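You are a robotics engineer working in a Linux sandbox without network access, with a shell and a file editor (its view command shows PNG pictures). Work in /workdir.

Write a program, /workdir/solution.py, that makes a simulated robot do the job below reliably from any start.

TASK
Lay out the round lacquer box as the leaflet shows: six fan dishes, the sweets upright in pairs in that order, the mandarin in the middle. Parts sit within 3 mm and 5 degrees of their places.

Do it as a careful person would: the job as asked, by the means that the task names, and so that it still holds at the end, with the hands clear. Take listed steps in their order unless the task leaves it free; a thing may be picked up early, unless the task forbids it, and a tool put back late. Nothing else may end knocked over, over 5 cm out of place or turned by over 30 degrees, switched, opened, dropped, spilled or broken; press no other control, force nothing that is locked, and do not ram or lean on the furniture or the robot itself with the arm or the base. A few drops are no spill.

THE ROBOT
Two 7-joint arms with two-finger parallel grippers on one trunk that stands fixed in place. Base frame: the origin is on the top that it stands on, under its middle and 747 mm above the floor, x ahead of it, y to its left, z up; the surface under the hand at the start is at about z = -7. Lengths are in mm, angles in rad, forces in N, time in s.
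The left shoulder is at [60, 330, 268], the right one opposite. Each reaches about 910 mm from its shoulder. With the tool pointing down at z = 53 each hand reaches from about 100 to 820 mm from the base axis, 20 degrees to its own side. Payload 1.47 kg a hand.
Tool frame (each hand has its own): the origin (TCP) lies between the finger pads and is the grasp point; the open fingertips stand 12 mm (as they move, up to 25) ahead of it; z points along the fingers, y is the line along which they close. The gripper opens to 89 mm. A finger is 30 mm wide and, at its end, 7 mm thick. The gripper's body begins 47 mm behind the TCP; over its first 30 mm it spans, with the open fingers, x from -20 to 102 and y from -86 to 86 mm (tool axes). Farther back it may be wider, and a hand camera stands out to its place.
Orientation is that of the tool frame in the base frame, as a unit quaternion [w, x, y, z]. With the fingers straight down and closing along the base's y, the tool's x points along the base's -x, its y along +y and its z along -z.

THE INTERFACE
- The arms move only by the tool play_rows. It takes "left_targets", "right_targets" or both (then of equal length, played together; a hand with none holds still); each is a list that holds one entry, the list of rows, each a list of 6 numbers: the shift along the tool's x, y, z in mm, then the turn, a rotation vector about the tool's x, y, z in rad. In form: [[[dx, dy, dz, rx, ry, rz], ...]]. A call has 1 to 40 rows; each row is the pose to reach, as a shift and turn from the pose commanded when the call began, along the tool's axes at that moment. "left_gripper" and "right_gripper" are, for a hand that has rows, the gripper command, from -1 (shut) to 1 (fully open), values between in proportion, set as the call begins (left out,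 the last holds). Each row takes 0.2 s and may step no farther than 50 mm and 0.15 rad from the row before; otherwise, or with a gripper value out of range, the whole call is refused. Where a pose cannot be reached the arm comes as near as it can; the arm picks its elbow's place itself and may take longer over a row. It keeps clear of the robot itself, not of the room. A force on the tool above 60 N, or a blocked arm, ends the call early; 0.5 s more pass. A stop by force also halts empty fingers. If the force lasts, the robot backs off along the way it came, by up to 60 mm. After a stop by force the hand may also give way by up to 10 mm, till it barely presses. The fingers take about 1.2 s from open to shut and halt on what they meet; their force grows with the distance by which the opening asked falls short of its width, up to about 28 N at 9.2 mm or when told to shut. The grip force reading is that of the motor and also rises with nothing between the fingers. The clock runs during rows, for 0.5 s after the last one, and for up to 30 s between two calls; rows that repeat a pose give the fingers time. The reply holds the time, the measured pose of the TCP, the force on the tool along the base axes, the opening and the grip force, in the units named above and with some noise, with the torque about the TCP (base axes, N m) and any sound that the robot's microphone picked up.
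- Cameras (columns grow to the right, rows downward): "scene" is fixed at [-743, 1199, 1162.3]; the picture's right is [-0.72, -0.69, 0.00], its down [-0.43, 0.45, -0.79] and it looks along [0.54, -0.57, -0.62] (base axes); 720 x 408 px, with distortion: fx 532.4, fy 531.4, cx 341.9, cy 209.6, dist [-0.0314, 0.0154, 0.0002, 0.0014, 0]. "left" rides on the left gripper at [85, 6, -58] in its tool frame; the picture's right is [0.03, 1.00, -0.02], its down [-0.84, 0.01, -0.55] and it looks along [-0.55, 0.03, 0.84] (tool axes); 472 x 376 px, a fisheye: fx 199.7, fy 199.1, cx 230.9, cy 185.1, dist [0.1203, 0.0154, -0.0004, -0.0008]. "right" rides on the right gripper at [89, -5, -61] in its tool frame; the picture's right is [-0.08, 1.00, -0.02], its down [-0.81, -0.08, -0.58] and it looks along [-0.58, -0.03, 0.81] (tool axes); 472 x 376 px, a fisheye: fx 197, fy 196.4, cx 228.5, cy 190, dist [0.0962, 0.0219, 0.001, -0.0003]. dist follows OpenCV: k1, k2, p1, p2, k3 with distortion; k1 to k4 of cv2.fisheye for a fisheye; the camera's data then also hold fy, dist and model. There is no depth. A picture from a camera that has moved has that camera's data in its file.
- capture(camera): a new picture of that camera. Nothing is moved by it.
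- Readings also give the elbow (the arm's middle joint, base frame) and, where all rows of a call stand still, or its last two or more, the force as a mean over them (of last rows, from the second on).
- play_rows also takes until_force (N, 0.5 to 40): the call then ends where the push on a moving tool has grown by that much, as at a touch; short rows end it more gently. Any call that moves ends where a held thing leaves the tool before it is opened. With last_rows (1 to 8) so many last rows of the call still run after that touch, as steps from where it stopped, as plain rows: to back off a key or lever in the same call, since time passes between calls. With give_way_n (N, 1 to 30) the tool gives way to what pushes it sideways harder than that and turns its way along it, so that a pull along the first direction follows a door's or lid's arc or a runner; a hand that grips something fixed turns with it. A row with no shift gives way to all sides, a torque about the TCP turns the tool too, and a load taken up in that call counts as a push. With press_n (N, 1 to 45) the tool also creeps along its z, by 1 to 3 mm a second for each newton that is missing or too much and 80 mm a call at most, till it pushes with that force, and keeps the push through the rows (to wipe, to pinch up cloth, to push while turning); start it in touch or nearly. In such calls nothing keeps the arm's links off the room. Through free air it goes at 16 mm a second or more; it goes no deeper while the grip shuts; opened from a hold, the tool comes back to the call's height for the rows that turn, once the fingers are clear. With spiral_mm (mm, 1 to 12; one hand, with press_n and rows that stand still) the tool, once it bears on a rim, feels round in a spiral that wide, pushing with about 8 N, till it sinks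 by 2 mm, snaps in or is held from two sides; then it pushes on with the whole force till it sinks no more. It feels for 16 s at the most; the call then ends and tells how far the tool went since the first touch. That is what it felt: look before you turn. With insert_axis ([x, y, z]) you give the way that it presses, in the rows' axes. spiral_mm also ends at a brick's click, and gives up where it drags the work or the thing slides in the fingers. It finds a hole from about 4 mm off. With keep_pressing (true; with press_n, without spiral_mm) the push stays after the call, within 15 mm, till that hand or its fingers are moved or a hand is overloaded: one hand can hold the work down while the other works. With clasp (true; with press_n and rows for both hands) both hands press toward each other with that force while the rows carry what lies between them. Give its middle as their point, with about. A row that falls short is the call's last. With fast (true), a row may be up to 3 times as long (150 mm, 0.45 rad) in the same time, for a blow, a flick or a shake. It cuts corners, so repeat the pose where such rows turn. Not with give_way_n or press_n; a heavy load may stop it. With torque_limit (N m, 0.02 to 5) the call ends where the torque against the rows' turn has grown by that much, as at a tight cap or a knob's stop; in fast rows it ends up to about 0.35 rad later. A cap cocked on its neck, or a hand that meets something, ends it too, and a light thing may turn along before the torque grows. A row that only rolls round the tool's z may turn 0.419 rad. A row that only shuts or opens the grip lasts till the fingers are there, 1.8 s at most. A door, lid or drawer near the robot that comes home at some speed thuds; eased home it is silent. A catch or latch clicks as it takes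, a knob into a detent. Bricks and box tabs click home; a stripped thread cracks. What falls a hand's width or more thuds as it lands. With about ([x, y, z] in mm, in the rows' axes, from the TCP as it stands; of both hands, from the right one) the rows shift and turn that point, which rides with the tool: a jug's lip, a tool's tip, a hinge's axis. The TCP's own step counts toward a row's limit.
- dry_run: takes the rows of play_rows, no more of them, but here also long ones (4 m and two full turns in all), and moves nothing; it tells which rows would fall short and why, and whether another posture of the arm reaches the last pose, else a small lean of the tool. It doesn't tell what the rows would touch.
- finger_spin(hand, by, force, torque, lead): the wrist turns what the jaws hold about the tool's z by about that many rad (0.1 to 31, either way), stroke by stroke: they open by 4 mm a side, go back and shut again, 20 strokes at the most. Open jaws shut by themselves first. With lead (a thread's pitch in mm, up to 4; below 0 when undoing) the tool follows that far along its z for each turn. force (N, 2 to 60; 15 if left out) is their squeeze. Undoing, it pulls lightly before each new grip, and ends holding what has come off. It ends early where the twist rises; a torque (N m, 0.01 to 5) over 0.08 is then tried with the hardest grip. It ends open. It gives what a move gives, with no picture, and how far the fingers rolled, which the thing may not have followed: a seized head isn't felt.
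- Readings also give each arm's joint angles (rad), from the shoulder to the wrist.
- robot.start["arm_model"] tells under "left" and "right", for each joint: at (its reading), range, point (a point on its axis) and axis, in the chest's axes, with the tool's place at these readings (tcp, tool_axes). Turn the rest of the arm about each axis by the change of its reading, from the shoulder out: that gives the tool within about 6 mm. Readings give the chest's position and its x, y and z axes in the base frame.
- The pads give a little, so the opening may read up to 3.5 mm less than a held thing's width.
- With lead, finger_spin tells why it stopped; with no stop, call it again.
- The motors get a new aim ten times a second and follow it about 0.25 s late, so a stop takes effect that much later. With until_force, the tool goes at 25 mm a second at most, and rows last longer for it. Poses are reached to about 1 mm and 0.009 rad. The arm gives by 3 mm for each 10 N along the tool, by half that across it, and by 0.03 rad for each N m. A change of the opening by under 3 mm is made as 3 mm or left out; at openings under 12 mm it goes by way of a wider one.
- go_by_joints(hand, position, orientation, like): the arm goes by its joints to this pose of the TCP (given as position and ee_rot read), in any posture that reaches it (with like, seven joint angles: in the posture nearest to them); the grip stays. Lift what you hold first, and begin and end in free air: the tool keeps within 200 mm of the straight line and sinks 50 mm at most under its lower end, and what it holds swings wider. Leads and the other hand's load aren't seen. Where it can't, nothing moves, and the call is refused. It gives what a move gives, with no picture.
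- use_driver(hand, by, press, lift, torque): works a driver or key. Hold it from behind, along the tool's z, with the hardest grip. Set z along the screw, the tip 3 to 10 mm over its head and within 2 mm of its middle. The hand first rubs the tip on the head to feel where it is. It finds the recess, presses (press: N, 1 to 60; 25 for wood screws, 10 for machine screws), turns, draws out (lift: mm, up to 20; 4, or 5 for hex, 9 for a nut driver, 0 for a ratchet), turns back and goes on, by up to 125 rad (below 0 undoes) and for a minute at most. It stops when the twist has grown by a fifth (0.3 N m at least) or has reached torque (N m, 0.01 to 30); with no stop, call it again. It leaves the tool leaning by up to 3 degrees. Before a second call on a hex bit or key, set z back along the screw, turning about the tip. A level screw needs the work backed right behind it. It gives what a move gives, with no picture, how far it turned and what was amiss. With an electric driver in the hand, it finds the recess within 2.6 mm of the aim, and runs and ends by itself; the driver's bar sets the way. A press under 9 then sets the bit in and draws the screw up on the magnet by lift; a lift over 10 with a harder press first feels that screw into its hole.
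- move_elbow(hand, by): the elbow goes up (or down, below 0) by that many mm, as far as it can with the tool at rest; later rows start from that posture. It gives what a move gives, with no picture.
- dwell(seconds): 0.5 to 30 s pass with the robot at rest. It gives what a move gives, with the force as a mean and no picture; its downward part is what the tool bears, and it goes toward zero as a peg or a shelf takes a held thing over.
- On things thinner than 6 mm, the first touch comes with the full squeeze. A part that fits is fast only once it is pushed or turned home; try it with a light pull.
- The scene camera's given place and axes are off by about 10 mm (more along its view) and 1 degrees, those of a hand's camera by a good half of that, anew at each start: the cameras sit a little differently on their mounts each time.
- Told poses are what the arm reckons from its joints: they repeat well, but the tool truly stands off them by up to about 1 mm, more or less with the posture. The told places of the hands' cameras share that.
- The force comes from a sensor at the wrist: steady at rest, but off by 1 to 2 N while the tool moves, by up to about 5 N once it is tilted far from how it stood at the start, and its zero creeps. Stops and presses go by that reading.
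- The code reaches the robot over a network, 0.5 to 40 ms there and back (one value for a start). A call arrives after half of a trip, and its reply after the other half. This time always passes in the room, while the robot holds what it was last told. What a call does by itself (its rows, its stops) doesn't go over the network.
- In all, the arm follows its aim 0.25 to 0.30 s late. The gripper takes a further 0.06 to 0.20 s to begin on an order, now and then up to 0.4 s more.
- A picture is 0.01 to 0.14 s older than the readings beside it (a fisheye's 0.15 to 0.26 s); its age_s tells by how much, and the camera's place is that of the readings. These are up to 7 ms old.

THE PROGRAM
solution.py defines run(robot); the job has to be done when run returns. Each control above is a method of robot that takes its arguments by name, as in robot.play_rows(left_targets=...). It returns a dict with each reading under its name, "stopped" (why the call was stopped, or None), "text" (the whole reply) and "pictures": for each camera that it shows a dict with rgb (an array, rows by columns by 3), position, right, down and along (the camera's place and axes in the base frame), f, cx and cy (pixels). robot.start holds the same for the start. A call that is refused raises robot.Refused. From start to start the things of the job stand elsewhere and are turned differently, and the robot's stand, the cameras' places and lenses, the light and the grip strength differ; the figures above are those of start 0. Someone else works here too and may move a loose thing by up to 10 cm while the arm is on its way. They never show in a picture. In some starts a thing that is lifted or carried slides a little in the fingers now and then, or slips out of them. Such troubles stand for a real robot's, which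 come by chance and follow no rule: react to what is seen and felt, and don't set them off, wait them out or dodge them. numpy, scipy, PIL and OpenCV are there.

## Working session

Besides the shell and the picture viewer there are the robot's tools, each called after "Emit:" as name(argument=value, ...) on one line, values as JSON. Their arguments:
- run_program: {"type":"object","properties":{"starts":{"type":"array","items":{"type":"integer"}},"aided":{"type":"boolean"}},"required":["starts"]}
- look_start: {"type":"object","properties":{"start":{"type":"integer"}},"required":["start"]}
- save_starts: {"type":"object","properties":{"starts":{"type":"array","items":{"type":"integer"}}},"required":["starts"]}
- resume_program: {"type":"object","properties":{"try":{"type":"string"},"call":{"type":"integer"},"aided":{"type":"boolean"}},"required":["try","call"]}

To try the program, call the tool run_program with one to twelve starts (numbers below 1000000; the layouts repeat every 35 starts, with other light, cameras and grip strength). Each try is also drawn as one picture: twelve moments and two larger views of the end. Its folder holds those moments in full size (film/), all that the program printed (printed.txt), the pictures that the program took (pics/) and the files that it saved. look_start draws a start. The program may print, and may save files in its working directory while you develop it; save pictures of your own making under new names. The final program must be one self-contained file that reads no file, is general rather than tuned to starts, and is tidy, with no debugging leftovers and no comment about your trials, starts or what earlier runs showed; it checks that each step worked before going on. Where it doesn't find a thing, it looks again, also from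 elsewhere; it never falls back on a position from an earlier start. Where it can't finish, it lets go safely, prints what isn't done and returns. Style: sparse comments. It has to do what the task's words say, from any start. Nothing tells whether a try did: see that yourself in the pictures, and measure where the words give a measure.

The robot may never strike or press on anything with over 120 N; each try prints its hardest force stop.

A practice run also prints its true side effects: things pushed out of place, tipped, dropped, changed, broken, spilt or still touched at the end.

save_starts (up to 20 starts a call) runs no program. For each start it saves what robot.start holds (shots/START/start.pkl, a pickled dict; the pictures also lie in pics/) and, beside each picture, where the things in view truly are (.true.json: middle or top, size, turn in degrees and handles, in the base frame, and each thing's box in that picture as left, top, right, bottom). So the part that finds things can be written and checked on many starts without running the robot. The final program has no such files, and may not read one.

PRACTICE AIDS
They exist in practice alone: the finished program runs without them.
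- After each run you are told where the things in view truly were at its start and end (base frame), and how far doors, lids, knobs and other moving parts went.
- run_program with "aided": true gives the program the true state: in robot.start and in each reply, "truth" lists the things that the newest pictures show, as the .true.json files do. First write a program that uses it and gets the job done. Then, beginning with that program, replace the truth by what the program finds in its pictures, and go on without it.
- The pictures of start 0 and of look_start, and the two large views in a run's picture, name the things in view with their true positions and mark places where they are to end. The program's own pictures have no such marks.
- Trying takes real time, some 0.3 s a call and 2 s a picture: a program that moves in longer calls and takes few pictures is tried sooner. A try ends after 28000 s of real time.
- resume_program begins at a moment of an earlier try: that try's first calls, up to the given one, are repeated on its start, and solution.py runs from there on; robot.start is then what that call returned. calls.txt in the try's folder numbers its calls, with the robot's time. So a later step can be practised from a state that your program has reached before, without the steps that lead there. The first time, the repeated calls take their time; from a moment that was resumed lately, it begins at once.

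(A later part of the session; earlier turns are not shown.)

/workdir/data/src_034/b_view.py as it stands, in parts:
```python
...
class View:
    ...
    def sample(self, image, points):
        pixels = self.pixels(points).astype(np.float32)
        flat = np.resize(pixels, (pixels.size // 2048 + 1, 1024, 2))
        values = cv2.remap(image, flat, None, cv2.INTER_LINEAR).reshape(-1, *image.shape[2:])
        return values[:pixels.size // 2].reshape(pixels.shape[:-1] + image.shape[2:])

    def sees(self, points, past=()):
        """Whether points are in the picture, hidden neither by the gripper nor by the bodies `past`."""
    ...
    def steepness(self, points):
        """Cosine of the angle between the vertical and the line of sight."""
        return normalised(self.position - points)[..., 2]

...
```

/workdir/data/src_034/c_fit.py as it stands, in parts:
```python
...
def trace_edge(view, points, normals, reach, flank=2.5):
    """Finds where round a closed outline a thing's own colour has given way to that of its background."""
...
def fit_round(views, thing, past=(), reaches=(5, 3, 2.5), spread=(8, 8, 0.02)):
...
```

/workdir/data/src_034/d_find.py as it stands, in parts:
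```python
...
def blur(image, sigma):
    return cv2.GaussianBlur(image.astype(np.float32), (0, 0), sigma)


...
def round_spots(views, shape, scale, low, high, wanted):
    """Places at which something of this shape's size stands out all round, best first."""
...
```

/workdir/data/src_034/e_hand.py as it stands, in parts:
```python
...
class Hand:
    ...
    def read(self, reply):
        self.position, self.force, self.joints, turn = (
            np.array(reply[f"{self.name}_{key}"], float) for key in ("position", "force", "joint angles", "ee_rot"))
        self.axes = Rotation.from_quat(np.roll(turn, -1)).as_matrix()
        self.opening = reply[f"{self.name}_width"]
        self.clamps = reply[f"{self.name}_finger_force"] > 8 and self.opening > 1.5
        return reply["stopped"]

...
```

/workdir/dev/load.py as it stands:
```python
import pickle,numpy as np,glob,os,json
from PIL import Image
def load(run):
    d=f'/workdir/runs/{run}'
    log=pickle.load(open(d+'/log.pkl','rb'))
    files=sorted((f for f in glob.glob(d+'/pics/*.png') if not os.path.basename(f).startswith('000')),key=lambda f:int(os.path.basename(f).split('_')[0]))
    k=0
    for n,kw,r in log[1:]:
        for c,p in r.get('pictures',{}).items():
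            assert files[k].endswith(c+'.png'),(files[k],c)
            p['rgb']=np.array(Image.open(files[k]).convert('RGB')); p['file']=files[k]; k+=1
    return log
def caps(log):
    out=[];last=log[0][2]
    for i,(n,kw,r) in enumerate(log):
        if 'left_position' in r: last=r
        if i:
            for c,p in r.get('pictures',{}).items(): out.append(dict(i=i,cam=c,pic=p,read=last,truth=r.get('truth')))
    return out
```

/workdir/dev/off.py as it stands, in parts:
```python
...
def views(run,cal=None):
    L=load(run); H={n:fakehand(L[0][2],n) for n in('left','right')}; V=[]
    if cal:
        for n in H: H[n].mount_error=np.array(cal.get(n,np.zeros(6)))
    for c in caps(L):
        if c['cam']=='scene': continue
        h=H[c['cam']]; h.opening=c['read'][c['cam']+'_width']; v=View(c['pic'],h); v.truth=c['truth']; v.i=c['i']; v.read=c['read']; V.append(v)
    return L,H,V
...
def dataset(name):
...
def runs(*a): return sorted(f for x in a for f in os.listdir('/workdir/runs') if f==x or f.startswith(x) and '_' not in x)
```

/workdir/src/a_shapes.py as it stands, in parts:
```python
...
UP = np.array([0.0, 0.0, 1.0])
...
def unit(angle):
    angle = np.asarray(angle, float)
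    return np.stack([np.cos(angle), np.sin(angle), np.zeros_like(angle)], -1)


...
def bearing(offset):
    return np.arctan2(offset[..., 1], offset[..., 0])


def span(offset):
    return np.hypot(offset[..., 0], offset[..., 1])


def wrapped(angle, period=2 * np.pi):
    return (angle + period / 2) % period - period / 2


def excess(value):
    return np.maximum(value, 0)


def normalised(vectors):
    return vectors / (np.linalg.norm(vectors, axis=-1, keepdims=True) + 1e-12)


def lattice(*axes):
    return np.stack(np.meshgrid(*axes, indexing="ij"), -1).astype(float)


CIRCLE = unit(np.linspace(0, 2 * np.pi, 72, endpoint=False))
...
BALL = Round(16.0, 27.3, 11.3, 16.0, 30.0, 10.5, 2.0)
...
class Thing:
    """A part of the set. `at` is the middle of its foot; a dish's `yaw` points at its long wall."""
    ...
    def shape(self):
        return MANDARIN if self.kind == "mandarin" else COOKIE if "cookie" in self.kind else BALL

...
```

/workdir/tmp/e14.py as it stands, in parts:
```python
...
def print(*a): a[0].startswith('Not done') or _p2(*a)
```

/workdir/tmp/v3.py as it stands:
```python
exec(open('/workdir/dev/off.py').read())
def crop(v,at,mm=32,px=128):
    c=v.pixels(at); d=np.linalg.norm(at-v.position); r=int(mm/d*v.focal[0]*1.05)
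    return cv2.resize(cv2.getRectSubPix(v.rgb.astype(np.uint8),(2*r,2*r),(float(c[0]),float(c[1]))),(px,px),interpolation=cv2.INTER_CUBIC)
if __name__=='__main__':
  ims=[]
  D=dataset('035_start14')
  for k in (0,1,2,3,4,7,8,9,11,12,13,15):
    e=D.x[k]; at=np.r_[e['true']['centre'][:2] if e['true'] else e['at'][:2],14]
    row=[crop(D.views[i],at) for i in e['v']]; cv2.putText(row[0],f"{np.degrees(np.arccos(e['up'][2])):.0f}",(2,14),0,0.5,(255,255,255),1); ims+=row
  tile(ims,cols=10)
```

View /workdir/tmp/b.png

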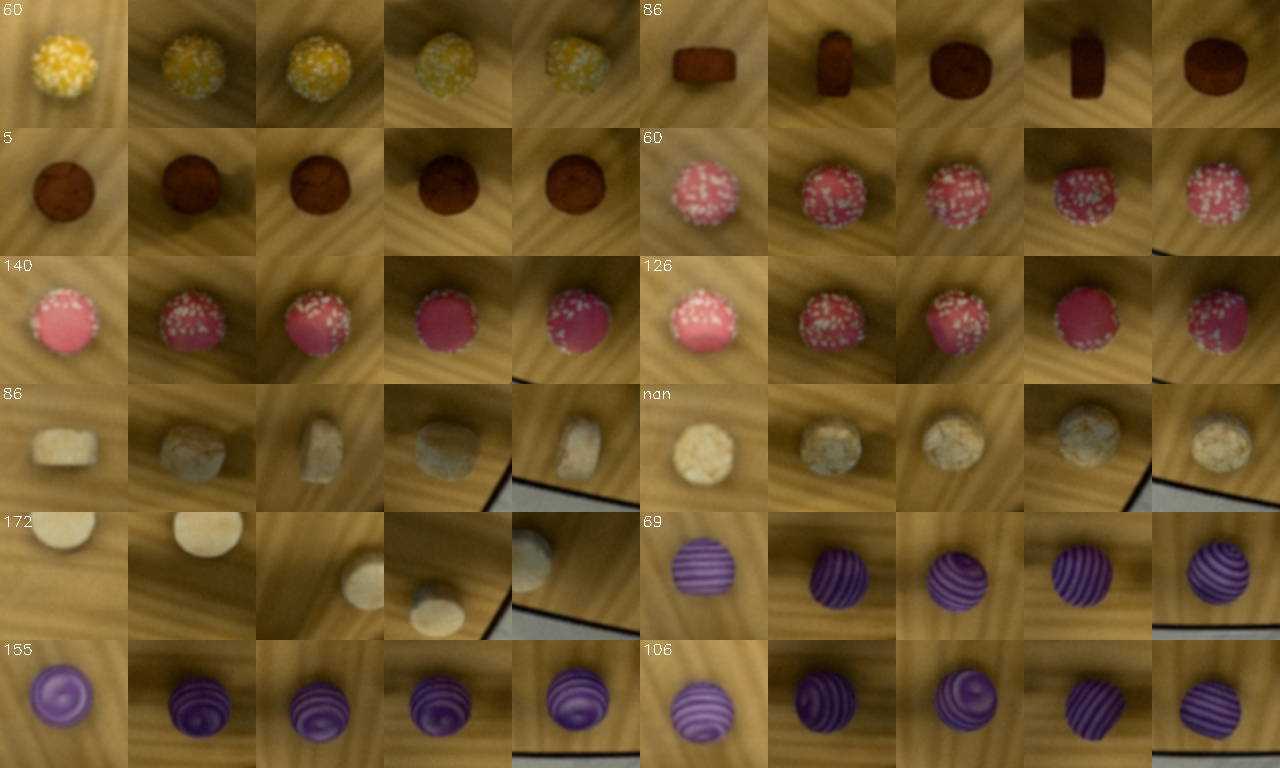

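```bash
cd /workdir && cat > tmp/t1.py <<'E'
exec(open('/workdir/tmp/v3.py').read().split('if __name')[0])
AXES = np.array([np.sin(lean) * unit(turn) + np.cos(lean) * UP for lean in np.radians(np.arange(0, 181, 18))
                 for turn in np.linspace(0, 2 * np.pi, max(1, round(30 * np.sin(lean))), endpoint=False)])
def reach_of(shape, along):
    core = shape.height - shape.waist - shape.fillet
    lean = np.maximum(along, (core - shape.waist) / shape.fillet)
    across = np.sqrt(excess(1 - along ** 2))
    return (shape.radius - shape.fillet) * across + core * np.abs(along) + shape.fillet * (lean * along + np.sqrt(excess(1 - lean ** 2)) * across)
def ring_of(view, middle):
    towards = normalised(view.position - middle); across = normalised(np.cross(towards, view.axes[:, 1]))
    return CIRCLE[:, :2] @ [across, np.cross(towards, across)]
def fit_any(views, thing, middle, axes=AXES, dbg=None):
    rings = np.array([ring_of(v, middle) for v in views]); R = 13.3 * thing.scale
    shift, seen, found = map(np.array, zip(*(trace_edge(v, middle + R * ring, ring, 6.5) for v, ring in zip(views, rings))))
    if dbg is not None: dbg[:] = middle + (R + shift)[..., None] * rings
    rings, edge, used = rings[:, ::2], (R + shift)[:, ::2, None] * rings[:, ::2], (seen & found)[:, ::2]
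    beyond = (edge @ rings.transpose(0, 2, 1) - thing.scale * reach_of(thing.shape, np.moveaxis(rings @ axes.T, -1, 0))[:, :, None]).astype(np.float32)
    moves = np.zeros((len(axes), 4)); slopes = np.concatenate([rings, np.ones_like(rings[..., :1])], -1)
    for width in (3, 1.5, 0.8, 0.8):
        gaps = beyond - np.moveaxis(slopes @ moves.T, -1, 0)[:, :, None].astype(np.float32)
        miss, slope = gaps.max(-1)[:, used], slopes[np.arange(len(views))[:, None], gaps.argmax(-1)][:, used]
        weights = 1 / (1 + (miss / width) ** 2); weighted = (slope * weights[..., None] ** 2).transpose(0, 2, 1)
        prior = np.diag([0.1, 0.1, 0.1, 20])
        moves += np.linalg.solve(weighted @ slope + prior, weighted @ miss[..., None] - prior @ moves[..., None])[..., 0]
    shares = weights.sum(1) / max(seen[:, ::2].sum(), 72); k = shares.argmax()
    return middle + moves[k, :3], axes[k], shares[k], moves[k, 3], shares
if __name__ == '__main__':
  import time; ims=[]
  for name in runs('035'):
    D = dataset(name); out = []
    for e in D.x:
        t = Thing(e['kind'], e['at'], e['scale']); V = [D.views[i] for i in e['v']]
        S = round_spots(V[:1], BALL, t.scale, t.at[:2] - 100, t.at[:2] + 100, lambda p: span(p - t.at) < 60)
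        if not S: out.append(f'{t.kind[:2]} nospot'); continue
        t0=time.time()
        f = max((fit_any(V, t, S[0] + z * UP, AXES[::5]) for z in range(8, 40, 5)), key=lambda f: f[2]); dbg = []
        for _ in range(2): f = fit_any(V, t, f[0], dbg=dbg)
        tr = e['true2']; lean = np.degrees(np.arccos(f[1][2]))
        out.append(f"{t.kind[:2]} {tr['tilt'] if tr else '~%.0f' % np.degrees(np.arccos(np.clip(e['up'][2],-1,1)))}>{lean:.0f}/{np.degrees(wrapped(bearing(f[1]) - bearing(e['up']))):.0f} z{f[0][2] / t.scale:.1f} s{f[2]:.2f}/{f[4][0]:.2f} r{f[3]:.1f}")
    print(name, f'{time.time()-t0:.1f}', ' | '.join(out))
E
python tmp/t1.py
```

```text
035_start14 0.1 se 54>54/0 z14.2 s0.35/0.31 r-0.1 | co 91>90/-180 z17.6 s0.66/0.47 r-0.1 | co 0>0/60 z7.6 s0.82/0.82 r0.2 | ro 54>144/150 z16.7 s0.81/0.79 r0.7 | ro 145>144/-10 z15.4 s0.79/0.77 r0.7 | ro 89>72/-5 z14.3 s0.76/0.72 r0.7 | ro 180>36/-30 z14.7 s0.77/0.76 r0.8 | ro 122>108/1 z14.8 s0.70/0.66 r0.6 | al ~86>90/-180 z17.5 s0.56/0.39 r0.3 | al ~0>18/-100 z9.0 s0.68/0.62 r0.3 | al ~86>162/140 z10.9 s0.62/0.61 r0.5 | al ~172>18/-20 z11.4 s0.61/0.61 r0.4 | ta ~69>72/2 z14.8 s0.83/0.81 r0.3 | ta ~155>18/100 z15.6 s0.92/0.92 r0.5 | ta ~168>144/0 z15.6 s0.90/0.86 r0.5 | ta ~106>126/-15 z15.3 s0.86/0.81 r0.4 | ta ~20>36/0 z15.8 s0.88/0.86 r0.3
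035_start22 0.1 se 89>108/16 z13.8 s0.45/0.42 r0.1 | gr 54>72/-144 z15.6 s0.57/0.53 r0.0 | co 91>90/-174 z15.6 s0.63/0.49 r0.2 | co 180>0/90 z8.7 s0.78/0.78 r0.5 | co 91>90/-6 z16.5 s0.61/0.49 r0.2 | co 0>0/-90 z6.7 s0.75/0.75 r0.5 | ta ~69>90/6 z14.6 s0.84/0.81 r0.3 | ta ~155>162/150 z15.5 s0.87/0.86 r0.5 | ta ~151>108/7 z15.0 s0.81/0.77 r0.4 | ta ~123>108/1 z15.4 s0.83/0.79 r0.4 | ta ~86>72/-11 z14.5 s0.80/0.77 r0.4
035_start25 0.1 se 54>54/75 z13.3 s0.47/0.44 r0.1 | se 145>90/-126 z15.3 s0.47/0.44 r-0.1 | se 180>72/-117 z15.9 s0.47/0.43 r-0.6 | se 89>108/-86 z14.9 s0.52/0.49 r-0.0 | se 0>108/26 z11.8 s0.46/0.41 r0.1 | gr 89>108/-1 z16.0 s0.53/0.50 r0.1 | co 91>90/-180 z15.1 s0.67/0.51 r0.1 | co 0>0/-180 z7.4 s0.79/0.79 r0.1 | co 91>90/-180 z15.2 s0.66/0.48 r0.0 | co 180>0/-180 z8.8 s0.75/0.75 r0.3 | ro 54>36/-10 z16.1 s0.73/0.70 r0.6 | ro 145>126/-0 z16.7 s0.79/0.74 r0.7 | ro 123>126/-0 z16.0 s0.75/0.72 r0.6 | ta ~69>90/-12 z14.5 s0.85/0.78 r0.6 | ta ~155>18/-20 z14.8 s0.85/0.84 r0.6 | ta ~151>126/0 z15.3 s0.83/0.78 r0.5 | ta ~123>126/0 z15.3 s0.86/0.82 r0.7 | ta ~86>72/6 z13.9 s0.85/0.80 r0.6
035_start27 0.1 se 89>72/-7 z13.7 s0.65/0.62 r0.3 | se 180>72/142 z15.3 s0.64/0.62 r0.2 | se 145>90/-126 z15.0 s0.67/0.63 r0.5 | gr 54>54/15 z15.7 s0.67/0.64 r-0.1 | co 91>90/-174 z16.0 s0.72/0.51 r0.3 | co 0>0/150 z7.1 s0.78/0.78 r0.3 | co 91>90/174 z16.0 s0.73/0.51 r0.3 | co 180>0/150 z9.4 s0.76/0.76 r0.2 | ro 54>36/0 z16.2 s0.80/0.78 r0.2 | ro 145>144/0 z15.9 s0.86/0.84 r0.3 | ro 89>72/0 z14.7 s0.76/0.73 r0.4 | ro 180>18/80 z15.7 s0.88/0.87 r0.3 | ro 89>90/0 z15.1 s0.85/0.80 r0.3 | al ~86>90/-174 z16.8 s0.52/0.35 r0.1 | al ~0>162/-45 z8.5 s0.58/0.50 r0.2 | ta ~69>90/0 z14.9 s0.87/0.84 r0.2 | ta ~155>18/160 z15.6 s0.88/0.88 r0.4 | ta ~168>126/0 z16.2 s0.85/0.81 r0.4 | ta ~106>108/8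 z15.6 s0.89/0.85 r0.3 | ta ~52>72/-17 z15.1 s0.88/0.86 r0.2
```

```bash
cd /workdir && cat > tmp/t2.py <<'E'
exec(open('/workdir/tmp/t1.py').read().split("if __name__ == ")[0])
C=[]
G=lattice(np.arange(-20,20.1,0.5),np.arange(-20,20.1,0.5),[0])[:,:,0]
def flat(v,at,s): return v.sample(v.rgb,at+s*G)
for name in runs('024','025','032','034'):
    try: D=dataset(name)
    except Exception as x: print(name,'skip'); continue
    for e in D.track:
        if e.ok and 'cookie' in e.now.kind and e.v[0].steepness(e.now.at)>0.97 and e.v[0].sees(e.now.at+16*UP+14*CIRCLE).all():
            if name=='034_start31' and not e.true and 'cocoa' in e.now.kind: continue
            C.append((name,e.now.kind,e.true[2] if e.true and span(e.true[0]-e.now.at)<5 else 0,flat(e.v[0],e.now.at+16.4*e.now.scale*UP,e.now.scale)))
for name in runs('035'):
    D=dataset(name)
    for e in D.x:
        if 'cookie' in e['kind']:
            t=Thing(e['kind'],e['at'],e['scale']); V=[D.views[i] for i in e['v']]; lean=e['true2']['tilt'] if e['true2'] else np.degrees(np.arccos(np.clip(e['up'][2],-1,1)))
            if name=='035_start14' and e['tag'][0]=='2' and 'almond' in t.kind: lean=180
            if 45<lean<135: continue
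            S=round_spots(V[:1],BALL,t.scale,t.at[:2]-100,t.at[:2]+100,lambda p: span(p-t.at)<60); t,_=fit_round(V[:1],replace(t,at=S[0]))
            C.append((name,t.kind,lean,flat(V[0],t.at+16.4*t.scale*UP,t.scale)))
pickle.dump(C,open('tmp/cook.pkl','wb')); print(len(C))
E
python tmp/t2.py; cat > tmp/t3.py <<'E'
exec(open('/workdir/dev/off.py').read())
C=pickle.load(open('tmp/cook.pkl','rb')); G=lattice(np.arange(-20,20.1,0.5),np.arange(-20,20.1,0.5),[0])[:,:,0]; m=(span(G)<11.5).astype(np.float32)
def feats(im):
    L=np.log(im.sum(2)+10); b=lambda s: blur(L*m,s)/(blur(m,s)+1e-6); d=(b(1.4)-b(6))[m>0]; n=(L-b(1.4))[m>0]
    return 100*d.std(),100*n.std(),-100*np.cbrt((d**3).mean())
R={}
for name,kind,lean,im in C: R.setdefault((kind[:2],lean>90),{}).setdefault(name[1:3]+'_'+name[9:],[]).append(feats(im))
for k in sorted(R):
    print(k,' '.join(f'{n}:'+'/'.join(f'{x:.1f}' for x in (max if k[1] else min)(v)) for n,v in R[k].items()))
E
python tmp/t3.py
```

```text
974
('al', False) 24_0:3.0/1.7/3.7 24_1:2.8/1.2/3.4 24_4:2.7/1.0/3.0 24_7:3.0/1.4/3.5 25_1:2.6/1.2/3.2 25_10:1.9/0.8/2.1 25_13:2.5/1.4/2.8 25_15:2.1/0.8/2.3 25_3:3.2/1.4/3.9 25_30:2.8/1.1/3.5 25_33:3.3/1.2/3.2 25_5:1.7/0.6/1.8 32_11:2.7/1.0/3.1 32_15:2.4/1.0/2.8 32_23:2.9/1.7/3.4 32_24:2.6/1.1/3.0 32_29:1.8/0.9/1.5 32_30:2.5/1.0/3.2 34_14:1.9/0.7/1.7 34_17:1.6/0.9/2.0 34_18:3.8/1.6/3.9 34_20:3.3/1.7/3.7 34_21:2.0/1.0/2.3 34_22:2.1/0.9/2.3 34_25:1.0/0.3/0.9 34_26:2.9/0.9/3.2 34_27:2.6/1.5/2.9 34_6:2.4/1.0/2.6 34_8:3.6/1.2/3.6 35_14:2.6/0.8/2.6 35_27:3.2/1.6/3.9
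('al', True) 35_14:0.8/0.4/0.6
('co', False) 24_0:6.4/3.2/7.2 24_1:6.6/3.9/7.2 24_4:6.4/2.7/6.9 24_7:6.4/3.0/7.1 25_1:6.5/2.9/7.4 25_10:6.6/2.7/7.6 25_13:7.6/4.0/8.6 25_15:6.6/3.3/7.5 25_3:6.4/2.9/7.0 25_30:6.0/1.9/7.1 25_33:6.2/2.2/7.1 25_5:5.1/1.8/5.5 32_11:6.2/2.1/7.1 32_15:6.4/2.6/7.2 32_23:6.7/3.7/7.8 32_24:6.0/2.8/6.5 32_29:6.1/2.9/7.3 32_30:6.2/2.7/6.9 34_14:5.3/1.9/5.7 34_17:7.3/3.7/8.3 34_18:6.1/2.5/6.8 34_20:6.6/2.5/7.5 34_21:6.8/3.9/7.7 34_22:5.6/2.6/6.1 34_25:5.4/1.8/5.6 34_26:5.9/2.2/6.9 34_27:6.3/3.0/6.9 34_31:6.4/3.2/7.3 34_6:5.2/2.3/5.4 34_8:5.6/2.1/6.0 35_14:5.5/2.0/5.7 35_22:5.8/2.5/6.1 35_25:5.4/1.9/5.7 35_27:7.1/3.3/8.1
('co', True) 34_20:2.4/2.3/-0.2 35_22:2.5/2.0/-1.2 35_25:1.8/1.0/1.3 35_27:1.6/0.8/0.7
```

```bash
cd /workdir && ls src dev tmp | head -100 && wc src/*.py && cat src/a_shapes.py src/b_view.py src/c_fit.py
```

```text
dev:
base0.py
cam.py
collect1.py
core0.py
dump.py
exp2.py
kin0.py
load.py
mont.py
off.py
rec.py
replay.py
stats.py
view.py

src:
a_shapes.py
b_view.py
c_fit.py
d_find.py
e_hand.py
f_scene.py
g_plan.py
h_job.py

tmp:
a.png
a.py
b.png
b1.py
b2.py
b3.py
c.py
cal.pkl
cal2.pkl
chain.py
clr.py
cook.pkl
d.py
d1.txt
d2.txt
dish.py
dz.py
e1.py
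e10.py
e11.py
e12.py
e13.py
e14.py
e2.py
e3.py
e4.py
e5.py
e6.py
e7.py
e8.py
e9.py
ed.py
ed1.py
ed2.py
ed3.py
ed4.py
ed5.py
fin.py
g1.py
h1.py
h2.py
h3.py
h4.py
h5.py
k1.py
k2.py
k3.py
k4.py
k5.py
k6.py
k7.py
l1.py
leaf.pkl
m.py
m0.png
m1.png
m2.png
o1.txt
o2.txt
p.py
p0.py
p1.py
p1.txt
p2.txt
p_all.txt
pp.py
prof.py
q1.py
q2.py
q3.py
q4.py
q5.py
r.py
  258  1355  9902 src/a_shapes.py
   88   420  4165 src/b_view.py
  163  1010  8112 src/c_fit.py
  240  1582 12723 src/d_find.py
  177  1001  8766 src/e_hand.py
  126   755  6045 src/f_scene.py
  323  2286 18564 src/g_plan.py
  459  2253 22047 src/h_job.py
 1834 10662 90324 total
"""Lay out the lacquer box: six fan dishes, the sweets in pairs, the mandarin in the middle.

Lengths are in mm. Heights count from the table top, which each hand finds by touch.
A pose is (x, y, z, roll, tilt): roll is the tool's yaw against the line from the arm's base,
tilt leans the tool about the line on which the fingers close, camera side up.
"""
import re
from contextlib import suppress
from dataclasses import dataclass, field, replace
from functools import cached_property
from itertools import product

import cv2
import numpy as np
from scipy import ndimage, optimize
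from scipy.spatial.transform import Rotation

# Sizes for a box of radius 120; they are all scaled by the box as measured.
BOX_RADIUS, BOX_FLOOR, BOX_HEIGHT, DIVIDER_HEIGHT = 120.0, 8.0, 19.0, 16.0
RING_BEAD, RIM_BEAD, BEAD_HEIGHT = 47.7, 117.8, 19.7
DISH_INNER, DISH_OUTER, DISH_SIDE, DISH_WALL = 52.8, 111.5, 2.6, 3.8
DISH_MIDDLE, DISH_HEIGHT, DISH_FLOOR = 82.15, 22.3, 4.0
TRAY_FLOOR, TRAY_HEIGHT = 4.2, 13.0

# A finger is a flat plate with a rib on its back that begins a little above the tip.
PLATE_HALF, PLATE_THICK, RIB_HALF, RIB_THICK, RIB_START = 15.0, 7.2, 7.5, 13.8, 8.2

# From the leaflet: one pair to a dish, anticlockwise from the dish on the right.
SWEETS = ("sesame ball", "green tea ball", "cocoa cookie", "rose coconut ball", "almond cookie", "taro swirl puff")
PAIR_RADIUS, PAIR_ANGLE = 85.3, np.radians(13)
PLACES = {"dish": [(cell,) for cell in range(6)],
          **{kind: [(cell, -1), (cell, 1)] for cell, kind in enumerate(SWEETS)},
          "mandarin": [()]}

# Against white: log(red / green), log(blue / green), log(green), and how far each may stray.
COLOURS = {
    "sesame ball": ((0.20, -0.72, -0.25), (0.08, 0.22, 0.35)),
    "green tea ball": ((-0.25, -0.58, -0.27), (0.08, 0.22, 0.35)),
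    "cocoa cookie": ((0.55, -0.68, -1.25), (0.11, 0.35, 0.40)),
    "rose coconut ball": ((0.41, 0.16, -0.39), (0.10, 0.11, 0.35)),
    "almond cookie": ((0.05, -0.15, -0.03), (0.04, 0.06, 0.30)),
    "taro swirl puff": ((0.27, 0.56, -0.71), (0.09, 0.13, 0.35)),
    "mandarin": ((0.50, -1.25, -0.15), (0.13, 0.45, 0.40)),
}

SIXTH = np.pi / 3
UP = np.array([0.0, 0.0, 1.0])


class Trouble(Exception):
    """A step did not work out."""


def unit(angle):
    angle = np.asarray(angle, float)
    return np.stack([np.cos(angle), np.sin(angle), np.zeros_like(angle)], -1)


def turned(points, angle):
    x, y, z = np.moveaxis(np.asarray(points, float), -1, 0)
    c, s = np.cos(angle), np.sin(angle)
    return np.stack(np.broadcast_arrays(c * x - s * y, s * x + c * y, z), -1)


def bearing(offset):
    return np.arctan2(offset[..., 1], offset[..., 0])


def span(offset):
    return np.hypot(offset[..., 0], offset[..., 1])


def wrapped(angle, period=2 * np.pi):
    return (angle + period / 2) % period - period / 2


def excess(value):
    return np.maximum(value, 0)


def normalised(vectors):
    return vectors / (np.linalg.norm(vectors, axis=-1, keepdims=True) + 1e-12)


def lattice(*axes):
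    return np.stack(np.meshgrid(*axes, indexing="ij"), -1).astype(float)


CIRCLE = unit(np.linspace(0, 2 * np.pi, 72, endpoint=False))


@dataclass(frozen=True)
class Round:
    """Looks like a cylinder about the height `waist`, its edges rounded by `fillet`.

    It is `width` wide to fingers that reach down to `grip_height`.
    """
    radius: float
    height: float
    waist: float
    fillet: float
    width: float
    grip_height: float
    squeeze: float


BALL = Round(16.0, 27.3, 11.3, 16.0, 30.0, 10.5, 2.0)
COOKIE = Round(15.3, 16.4, 8.2, 2.5, 32.0, 8.6, 2.0)
MANDARIN = Round(26.5, 47.0, 23.5, 23.5, 53.0, 17.0, 4.0)
BALL_AT_RIM = 25.2


def dish_distance(points):
    """Signed level distance from a dish's outer faces, for unscaled points in its own frame."""
    x, y = points[..., 0] + DISH_MIDDLE, np.abs(points[..., 1])
    radius = np.hypot(x, y)
    side = y * np.cos(SIXTH / 2) - x * np.sin(SIXTH / 2) + DISH_SIDE
    return np.maximum(np.maximum(radius - DISH_OUTER, DISH_INNER - radius), side)


def dish_rim():
    """Points along the middle of the top of a dish's walls, with their outward normals."""
    half = DISH_WALL / 2
    points, normals = [], []
    for radius, sign, count in ((DISH_OUTER - half, 1, 31), (DISH_INNER + half, -1, 14)):
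        end = SIXTH / 2 - (DISH_SIDE + half + 3) / radius
        out = unit(np.linspace(-end, end, count))
        points.append(radius * out)
        normals.append(sign * out)
    for sign in (1, -1):
        out = unit(sign * (SIXTH / 2 + np.pi / 2))
        along = np.linspace(DISH_INNER + 5, DISH_OUTER - 5, 19)[:, None]
        points.append(along * unit(sign * SIXTH / 2) - (DISH_SIDE + half) * out)
        normals.append(np.tile(out, (19, 1)))
    return np.concatenate(points) + [-DISH_MIDDLE, 0, DISH_HEIGHT], np.concatenate(normals)


RIM_POINTS, RIM_NORMALS = dish_rim()


@dataclass(eq=False)
class Thing:
    """A part of the set. `at` is the middle of its foot; a dish's `yaw` points at its long wall."""
    kind: str
    at: np.ndarray
    scale: float
    yaw: float = 0.0
    place: tuple = None
    belief: float = 1.0
    corrections: int = 0
    up: np.ndarray = field(default_factory=UP.copy)

    @property
    def extent(self):
        return 65.0 if self.kind == "dish" else self.shape.radius * self.scale

    @property
    def shape(self):
        return MANDARIN if self.kind == "mandarin" else COOKIE if "cookie" in self.kind else BALL

    def distance(self, points):
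        local = turned(points - self.at, -self.yaw) / self.scale
        z = local[..., 2]
        if self.kind == "dish":
            level = dish_distance(local)
            cavity = np.minimum(-level - DISH_WALL, z - DISH_FLOOR)
            gap = np.maximum(np.maximum(level, z - DISH_HEIGHT), cavity)
        else:
            shape = self.shape
            gap = np.hypot(excess(span(local) - shape.radius + shape.fillet),
                           excess(z - shape.height + shape.fillet)) - shape.fillet
        return self.scale * np.maximum(gap, -z)


@dataclass(eq=False)
class Box:
    """`at` is the middle of its foot; `yaw` points at the place of the first dish."""
    at: np.ndarray
    yaw: float
    scale: float
    extent = 130.0

    def place(self, key):
        """The part that belongs at a place: (cell,) is a dish, (cell, side) a sweet, () the mandarin."""
        if not key:
            return Thing("mandarin", self.at + self.scale * BOX_FLOOR * UP, self.scale, 0.0, key)
        yaw = self.yaw + key[0] * SIXTH
        if len(key) == 1:
            at = DISH_MIDDLE * unit(yaw) + BOX_FLOOR * UP
            return Thing("dish", self.at + self.scale * at, self.scale, yaw, key)
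        yaw += key[1] * PAIR_ANGLE
        at = PAIR_RADIUS * unit(yaw) + (BOX_FLOOR + DISH_FLOOR) * UP
        return Thing(SWEETS[key[0]], self.at + self.scale * at, self.scale, yaw, key)

    def distance(self, points):
        local = (points - self.at) / self.scale
        walls = np.minimum(np.abs(span(local) - RING_BEAD), np.abs(span(local) - RIM_BEAD + 1)) - 3.3
        return self.scale * np.maximum(walls, local[..., 2] - BOX_HEIGHT)


@dataclass(eq=False)
class Tray:
    at: np.ndarray
    yaw: float
    scale: float
    half_size: np.ndarray
    extent = 200.0

    def level_gap(self, points):
        return (np.abs(turned(points - self.at, -self.yaw)[..., :2]) - self.half_size).max(-1)

    def distance(self, points):
        return np.maximum(np.abs(self.level_gap(points) + 3.5) - 3.5, points[..., 2] - TRAY_HEIGHT * self.scale)


def nearest_gap(bodies, points, cap=30.0):
    gap = np.full(points.shape[:-1], cap)
    for body in bodies:
        near = span(points - body.at) < cap + body.extent
        gap[near] = np.minimum(gap[near], body.distance(points[near]))
    return gap


def stand_gap(points, side=0):
    """Distance from the arms' columns and foot plates, the mast, and the shoulder of the arm not on `side`."""
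    x, y, z = np.moveaxis(points, -1, 0)
    column = np.hypot(x - 60, np.abs(y) - 330) - 62 - (y * side < 0) * np.clip(z - 130, 0, 48)
    plate = np.maximum(np.maximum(np.abs(x - 55) - 87, np.abs(np.abs(y) - 330) - 65), z - 10)
    return np.minimum(np.minimum(column, plate), np.hypot(x, y) - 52)


def tip_ahead(opening):
    """How far the fingertips stand ahead of the TCP; the fingers swing on 55 mm links."""
    return np.sqrt(55.0 ** 2 - (opening / 2 - 8.95) ** 2) - 30.0


def gripper_parts(opening):
    """The gripper as convex clouds of points in the tool frame: both fingers, their links, the body."""
    tip, half = tip_ahead(opening), opening / 2
    ends, faces = [-PLATE_HALF, PLATE_HALF], [half, half + PLATE_THICK]
    finger = [lattice(np.linspace(*ends, 17), faces, [tip]),
              lattice(ends, np.linspace(*faces, 4), tip - np.array([0, 2, 4, 6, 8, 11, 15, 20, 28, 40])),
              lattice(np.linspace(-RIB_HALF, RIB_HALF, 5), half + np.linspace(9, RIB_THICK, 3), [tip - RIB_START]),
              lattice([-RIB_HALF, 0, RIB_HALF], [half + RIB_THICK], tip - np.array([14, 20, 30, 40]))]
    link = [lattice([-17, 17], [half - 2, half + 22], [tip - 40]), lattice([-17, 17], [15, 62], [-65, -80])]
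    body = [lattice([-20, 22], np.linspace(-55, 55, 7), [-47, -77])]
    finger, link, body = (np.concatenate([grid.reshape(-1, 3) for grid in part]) for part in (finger, link, body))
    return [finger, finger * [1, -1, 1], link, link * [1, -1, 1], body]


def hand_bulk(opening):
    """Points on all of the hand but its fingers, with the camera and the wrist."""
    knuckles = lattice([-20, 20], np.array([-1, 1]) * (62 + 0.27 * opening), [-47, -77])
    camera = lattice([45, 68, 102], [-25, 0, 25], [-47, -75])
    wrist = 52 * CIRCLE[::6] + np.array([-95, -150, -210, -270])[:, None, None] * UP
    return np.concatenate([part.reshape(-1, 3) for part in gripper_parts(opening)[2:] + [knuckles, camera, wrist]])


def camera_place(picture):
    u, _, v = np.linalg.svd(np.array([picture["right"], picture["down"], picture["along"]], float).T)
    return np.array(picture["position"], float), u @ v


def chroma_of(rgb):
    """log(red / green), log(blue / green) and log(green) at each pixel."""
    level = np.log(cv2.GaussianBlur(rgb, (0, 0), 0.8) + 10)
    return np.dstack([level[..., 0] - level[..., 1], level[..., 2] - level[..., 1], level[..., 1]])


class View:
    """A picture from a hand's fisheye camera, with the camera's place corrected for its mount."""

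    def __init__(self, picture, hand):
        self.hand, self.opening = hand, hand.opening
        self.rgb = picture["rgb"].astype(np.float32)
        self.focal = np.array([picture["f"], picture["fy"]])
        self.centre = np.array([picture["cx"], picture["cy"]])
        self.lens = np.r_[np.asarray(picture["dist"], float)[::-1], 1]
        self.told = camera_place(picture)
        self.correct(hand.mount_error)

    def correct(self, error):
        position, axes = self.told[0] - self.hand.table * UP, self.told[1]
        self.tool_axes = axes @ self.hand.mount[1].T
        self.tool = position - self.tool_axes @ self.hand.mount[0]
        self.position = position + axes @ error[:3]
        self.axes = axes @ Rotation.from_rotvec(error[3:]).as_matrix()
        self.__dict__.pop("unhidden", None)

    def pixels(self, points):
        local = (points - self.position) @ self.axes
        across = span(local) + 1e-9
        angle = np.minimum(np.arctan2(across, local[..., 2]), 1.7)
        stretch = angle * np.polyval(self.lens, angle ** 2) / across
        return local[..., :2] * stretch[..., None] * self.focal + self.centre

    def sample(self, image, points):
        pixels = self.pixels(points).astype(np.float32)
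        flat = np.resize(pixels, (pixels.size // 2048 + 1, 1024, 2))
        values = cv2.remap(image, flat, None, cv2.INTER_LINEAR).reshape(-1, *image.shape[2:])
        return values[:pixels.size // 2].reshape(pixels.shape[:-1] + image.shape[2:])

    def sees(self, points, past=()):
        """Whether points are in the picture, hidden neither by the gripper nor by the bodies `past`."""
        between_fingers = (np.abs((points - self.tool) @ self.tool_axes) < [60, self.opening / 2 - 0.5, 60]).all(-1)
        seen = (self.sample(self.unhidden, points) > 0.99) | between_fingers & (self.opening > 15)
        if past:
            sight = points[:, None] + np.arange(3.0, 90, 3)[:, None] * normalised(self.position - points)[:, None]
            seen &= nearest_gap(past, sight, cap=2.0).min(1) > 0.8
        return seen

    def steepness(self, points):
        """Cosine of the angle between the vertical and the line of sight."""
        return normalised(self.position - points)[..., 2]

    def worth(self, at):
        """How good the view is of a small thing at this place."""
        return self.sees(at + 20 * CIRCLE[::6]).mean() * (self.steepness(at) / np.linalg.norm(self.position - at) * 300) ** 2

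    @cached_property
    def unhidden(self):
        hidden = np.ones(self.rgb.shape[:2], np.uint8)
        cv2.circle(hidden, np.round(self.centre).astype(int), 228, 0, -1)
        for part in gripper_parts(self.opening):
            pixels = self.pixels(self.tool + part @ self.tool_axes.T)
            cv2.fillConvexPoly(hidden, cv2.convexHull(np.round(pixels).astype(np.int32)), 1)
        return 1 - cv2.dilate(hidden, np.ones((5, 5), np.uint8), borderValue=1).astype(np.float32)

    @cached_property
    def chroma(self):
        return chroma_of(self.rgb)

    @cached_property
    def plain_chroma(self):
        """The chroma without light specks, such as seeds and sprinkles."""
        return chroma_of(cv2.morphologyEx(self.rgb, cv2.MORPH_OPEN, cv2.getStructuringElement(cv2.MORPH_ELLIPSE, (5, 5))))

    def colour(self, points):
        """The chroma at points, against that of the table's wood, which takes out the camera's cast."""
        return self.sample(self.chroma, points) - np.r_[self.hand.wood, 0].astype(np.float32)


def best_views(views, at, count=2):
    return sorted(views, key=lambda view: -view.worth(at))[:count]


STEP = 0.25
GOLD, BROWN, CREAM = np.array([[0.0, 1.0, -0.6], [-0.3, 1.0, -1.0], [0.8, 0.7, -0.9]])
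DIVIDER_RADII = np.linspace(58, 106, 10)


def profiles(view, image, points, normals, length):
    """The image along each normal."""
    steps = np.arange(-round(length / STEP), round(length / STEP) + 1) * STEP
    line = points[:, None] + steps[:, None] * normals[:, None]
    return ndimage.gaussian_filter1d(view.sample(image, line), 1.5, axis=1)


def peaks(response):
    index = response[:, 1:-1].argmax(1) + 1
    before, top, after = (response[np.arange(len(response)), index + k] for k in (-1, 0, 1))
    shift = np.clip((before - after) / (2 * np.minimum(before + after - 2 * top, -1e-6)), -1, 1)
    return (index + shift - response.shape[1] // 2) * STEP, np.where(top >= np.maximum(before, after), top, 0)


def line_tracer(tints, flank=3.0):
    """Finds where a thin line crosses each normal that is stronger in its tint than both its sides."""
    def trace(view, points, normals, reach):
        colours = profiles(view, view.rgb, points, normals, reach + flank)
        level, k = (colours * np.reshape(tints, (-1, 1, 3))).sum(2), round(flank / STEP)
        left, middle, right = level[:, :-2 * k], level[:, k:-k], level[:, 2 * k:]
        shift, strength = peaks(middle - (left + right) / 4 - np.maximum(left, right) / 2)
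        return shift, True, strength > 3
    return trace


def trace_edge(view, points, normals, reach, flank=2.5):
    """Finds where round a closed outline a thing's own colour has given way to that of its background."""
    colours = profiles(view, view.plain_chroma, points, normals, reach + flank)
    seen = view.sees(points + np.linspace(-1, 1, 5)[:, None, None] * (reach + flank) * normals).all(0)
    k, weights = round(flank / STEP), seen[:, None, None] + 1e-6
    colours, weights = (ndimage.gaussian_filter1d(a, 2, axis=0, mode="wrap") for a in (colours * weights, weights))
    colours = colours / weights * [1, 1, 0.2]
    colours -= colours[:, -k:].mean(1, keepdims=True)
    change = colours[:, :k].mean(1, keepdims=True)
    own = (colours * change).sum(2) / ((change ** 2).sum(2) + 1e-9)
    return np.clip((own - 0.35) / 0.3, -0.5, 0.5).sum(1) * STEP, seen, np.linalg.norm(change[:, 0], axis=1) > 0.03


def fit_outline(views, outline, trace, start, spread, reaches, past=()):
    """Fit `outline(values, view)` to what `trace` finds across it, in ever narrower bands.

    Returns the values and the share of the points in view that agree with them.
    """
    values, spread = np.array(start, float), np.array(spread, float)
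    for reach in reaches:
        marks, in_view = [], 0
        for view in views:
            points, normals, tangents = outline(values, view)
            shift, seen, found = trace(view, points, normals, reach)
            seen = seen & view.sees(points, past)
            planes = normalised(np.cross(points + shift[:, None] * normals - view.position, tangents))
            marks.append((seen & found, planes[seen & found] @ view.axes))
            in_view += seen.sum()

        def misses(trial):
            parts = []
            for view, (used, planes) in zip(views, marks):
                rays = normalised(outline(trial, view)[0][used] - view.position) @ view.axes
                parts.append(view.focal[0] * (rays * planes).sum(1))
            return np.concatenate(parts + [0.5 * (trial - start) / spread])

        result = optimize.least_squares(misses, values, loss="cauchy", f_scale=0.25 * reach, x_scale=spread,
                                        ftol=1e-5, max_nfev=25)
        values = result.x
    pixel = np.mean([np.linalg.norm(outline(values, view)[0].mean(0) - view.position) / view.focal[0] for view in views])
    agree = np.abs(result.fun[:-len(values)]) < max(1.0, 0.8 / pixel)
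    return values, agree.sum() / max(in_view, len(points) / 4)


def box_lines(box, dishes=()):
    """The beads, dividers and dish rims of the box, unscaled in its own frame: points, normals, tints."""
    lines = [(radius * CIRCLE + BEAD_HEIGHT * UP, CIRCLE, GOLD) for radius in (RING_BEAD, RIM_BEAD)]
    filled = [dish.place[0] for dish in dishes]
    for cell in range(6):
        if cell not in filled and (cell + 1) % 6 not in filled:
            out = np.tile(unit((cell + 0.5) * SIXTH), (len(DIVIDER_RADII), 1))
            lines.append((DIVIDER_RADII[:, None] * out + (BOX_FLOOR + DIVIDER_HEIGHT) / 2 * UP, np.cross(UP, out), BROWN))
    for dish in dishes:
        at, yaw = turned(dish.at - box.at, -box.yaw) / box.scale, dish.yaw - box.yaw
        lines.append((at + turned(RIM_POINTS[::2], yaw), turned(RIM_NORMALS[::2], yaw), CREAM))
    return [np.concatenate([np.broadcast_to(line[k], line[0].shape) for line in lines]) for k in range(3)]


def posed_lines(points, normals, at, yaw, scale):
    normals = turned(normals, yaw)
    return at + scale * turned(points, yaw), normals, np.cross(UP, normals)


def fit_mount(views, error, box, height_spread, reaches):
    """Fit the error of the camera's mount together with the empty box, seen with the wrist rolled."""
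    points, normals, tints = box_lines(box)

    def outline(values, view):
        view.correct(values[:6])
        return posed_lines(points, normals, values[6:9], *values[9:])

    start = np.r_[error, box.at, box.yaw, box.scale]
    spread = np.r_[[6.0] * 3, [0.01] * 3, 10, 10, height_spread, 0.1, 0.05]
    values, share = fit_outline(views, outline, line_tracer(tints), start, spread, reaches)
    for view in views:
        view.correct(values[:6])
    return values[:6], Box(values[6:9], *values[9:]), share


def fit_box(views, box, lines, past=(), reaches=(3, 2)):
    points, normals, tints = lines

    def outline(values, view):
        return posed_lines(points, normals, values[:3], values[3], box.scale)

    values, share = fit_outline(views, outline, line_tracer(tints), np.r_[box.at, box.yaw], [3, 3, 0.3, 0.02], reaches, past)
    return Box(values[:3], values[3], box.scale), share


def seek_box(views, box, lines, turns, past=()):
    """Fits from a rough place and from several turns, as one wall is easily taken for the next."""
    at = fit_box(views, box, lines, past, (10, 6, 4))[0].at
    return [fit_box(views, Box(at, box.yaw + turn, box.scale), lines, past, (4, 3, 2)) for turn in np.radians(turns)]


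def best_fit(fits):
    return max(fits, key=lambda fit: fit[1])


def fit_dish(views, dish, past=(), reaches=(6, 3.5, 2.5), height_spread=0.02):
    """The dish as fitted to the bright top of its walls."""
    def outline(values, view):
        return posed_lines(RIM_POINTS, RIM_NORMALS, values[:3], values[3], dish.scale)

    start, spread = np.r_[dish.at, dish.yaw], [8, 8, height_spread, 0.15]
    values, share = fit_outline(views, outline, line_tracer(CREAM), start, spread, reaches, past)
    return replace(dish, at=values[:3], yaw=values[3]), share


def silhouette(thing, view):
    """The outline of a round thing as a view sees it, relative to the thing's foot."""
    shape = thing.shape
    towards = view.position - thing.at - thing.scale * shape.waist * UP
    lean = thing.scale * shape.radius / np.linalg.norm(towards)
    across = normalised(np.cross(towards, view.axes[:, 1]))
    ring = CIRCLE[:, :2] @ [across, normalised(np.cross(towards, across))]
    normals = np.sqrt(1 - lean ** 2) * ring + lean * normalised(towards)
    points = shape.fillet * normals + (shape.radius - shape.fillet) * normalised(normals * [1, 1, 0])
    points[:, 2] += shape.waist + (shape.height - shape.waist - shape.fillet) * np.sign(normals[:, 2])
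    return thing.scale * points, normals, np.cross(towards, normals)


def fit_round(views, thing, past=(), reaches=(5, 3, 2.5), spread=(8, 8, 0.02)):
    shapes = {view: silhouette(thing, view) for view in views}

    def outline(values, view):
        points, normals, tangents = shapes[view]
        return values[:3] + points + values[3] * normals, normals, tangents

    values, share = fit_outline(views, outline, trace_edge, np.r_[thing.at, 0], np.r_[spread, 0.3], reaches, past)
    return replace(thing, at=values[:3]), share
```

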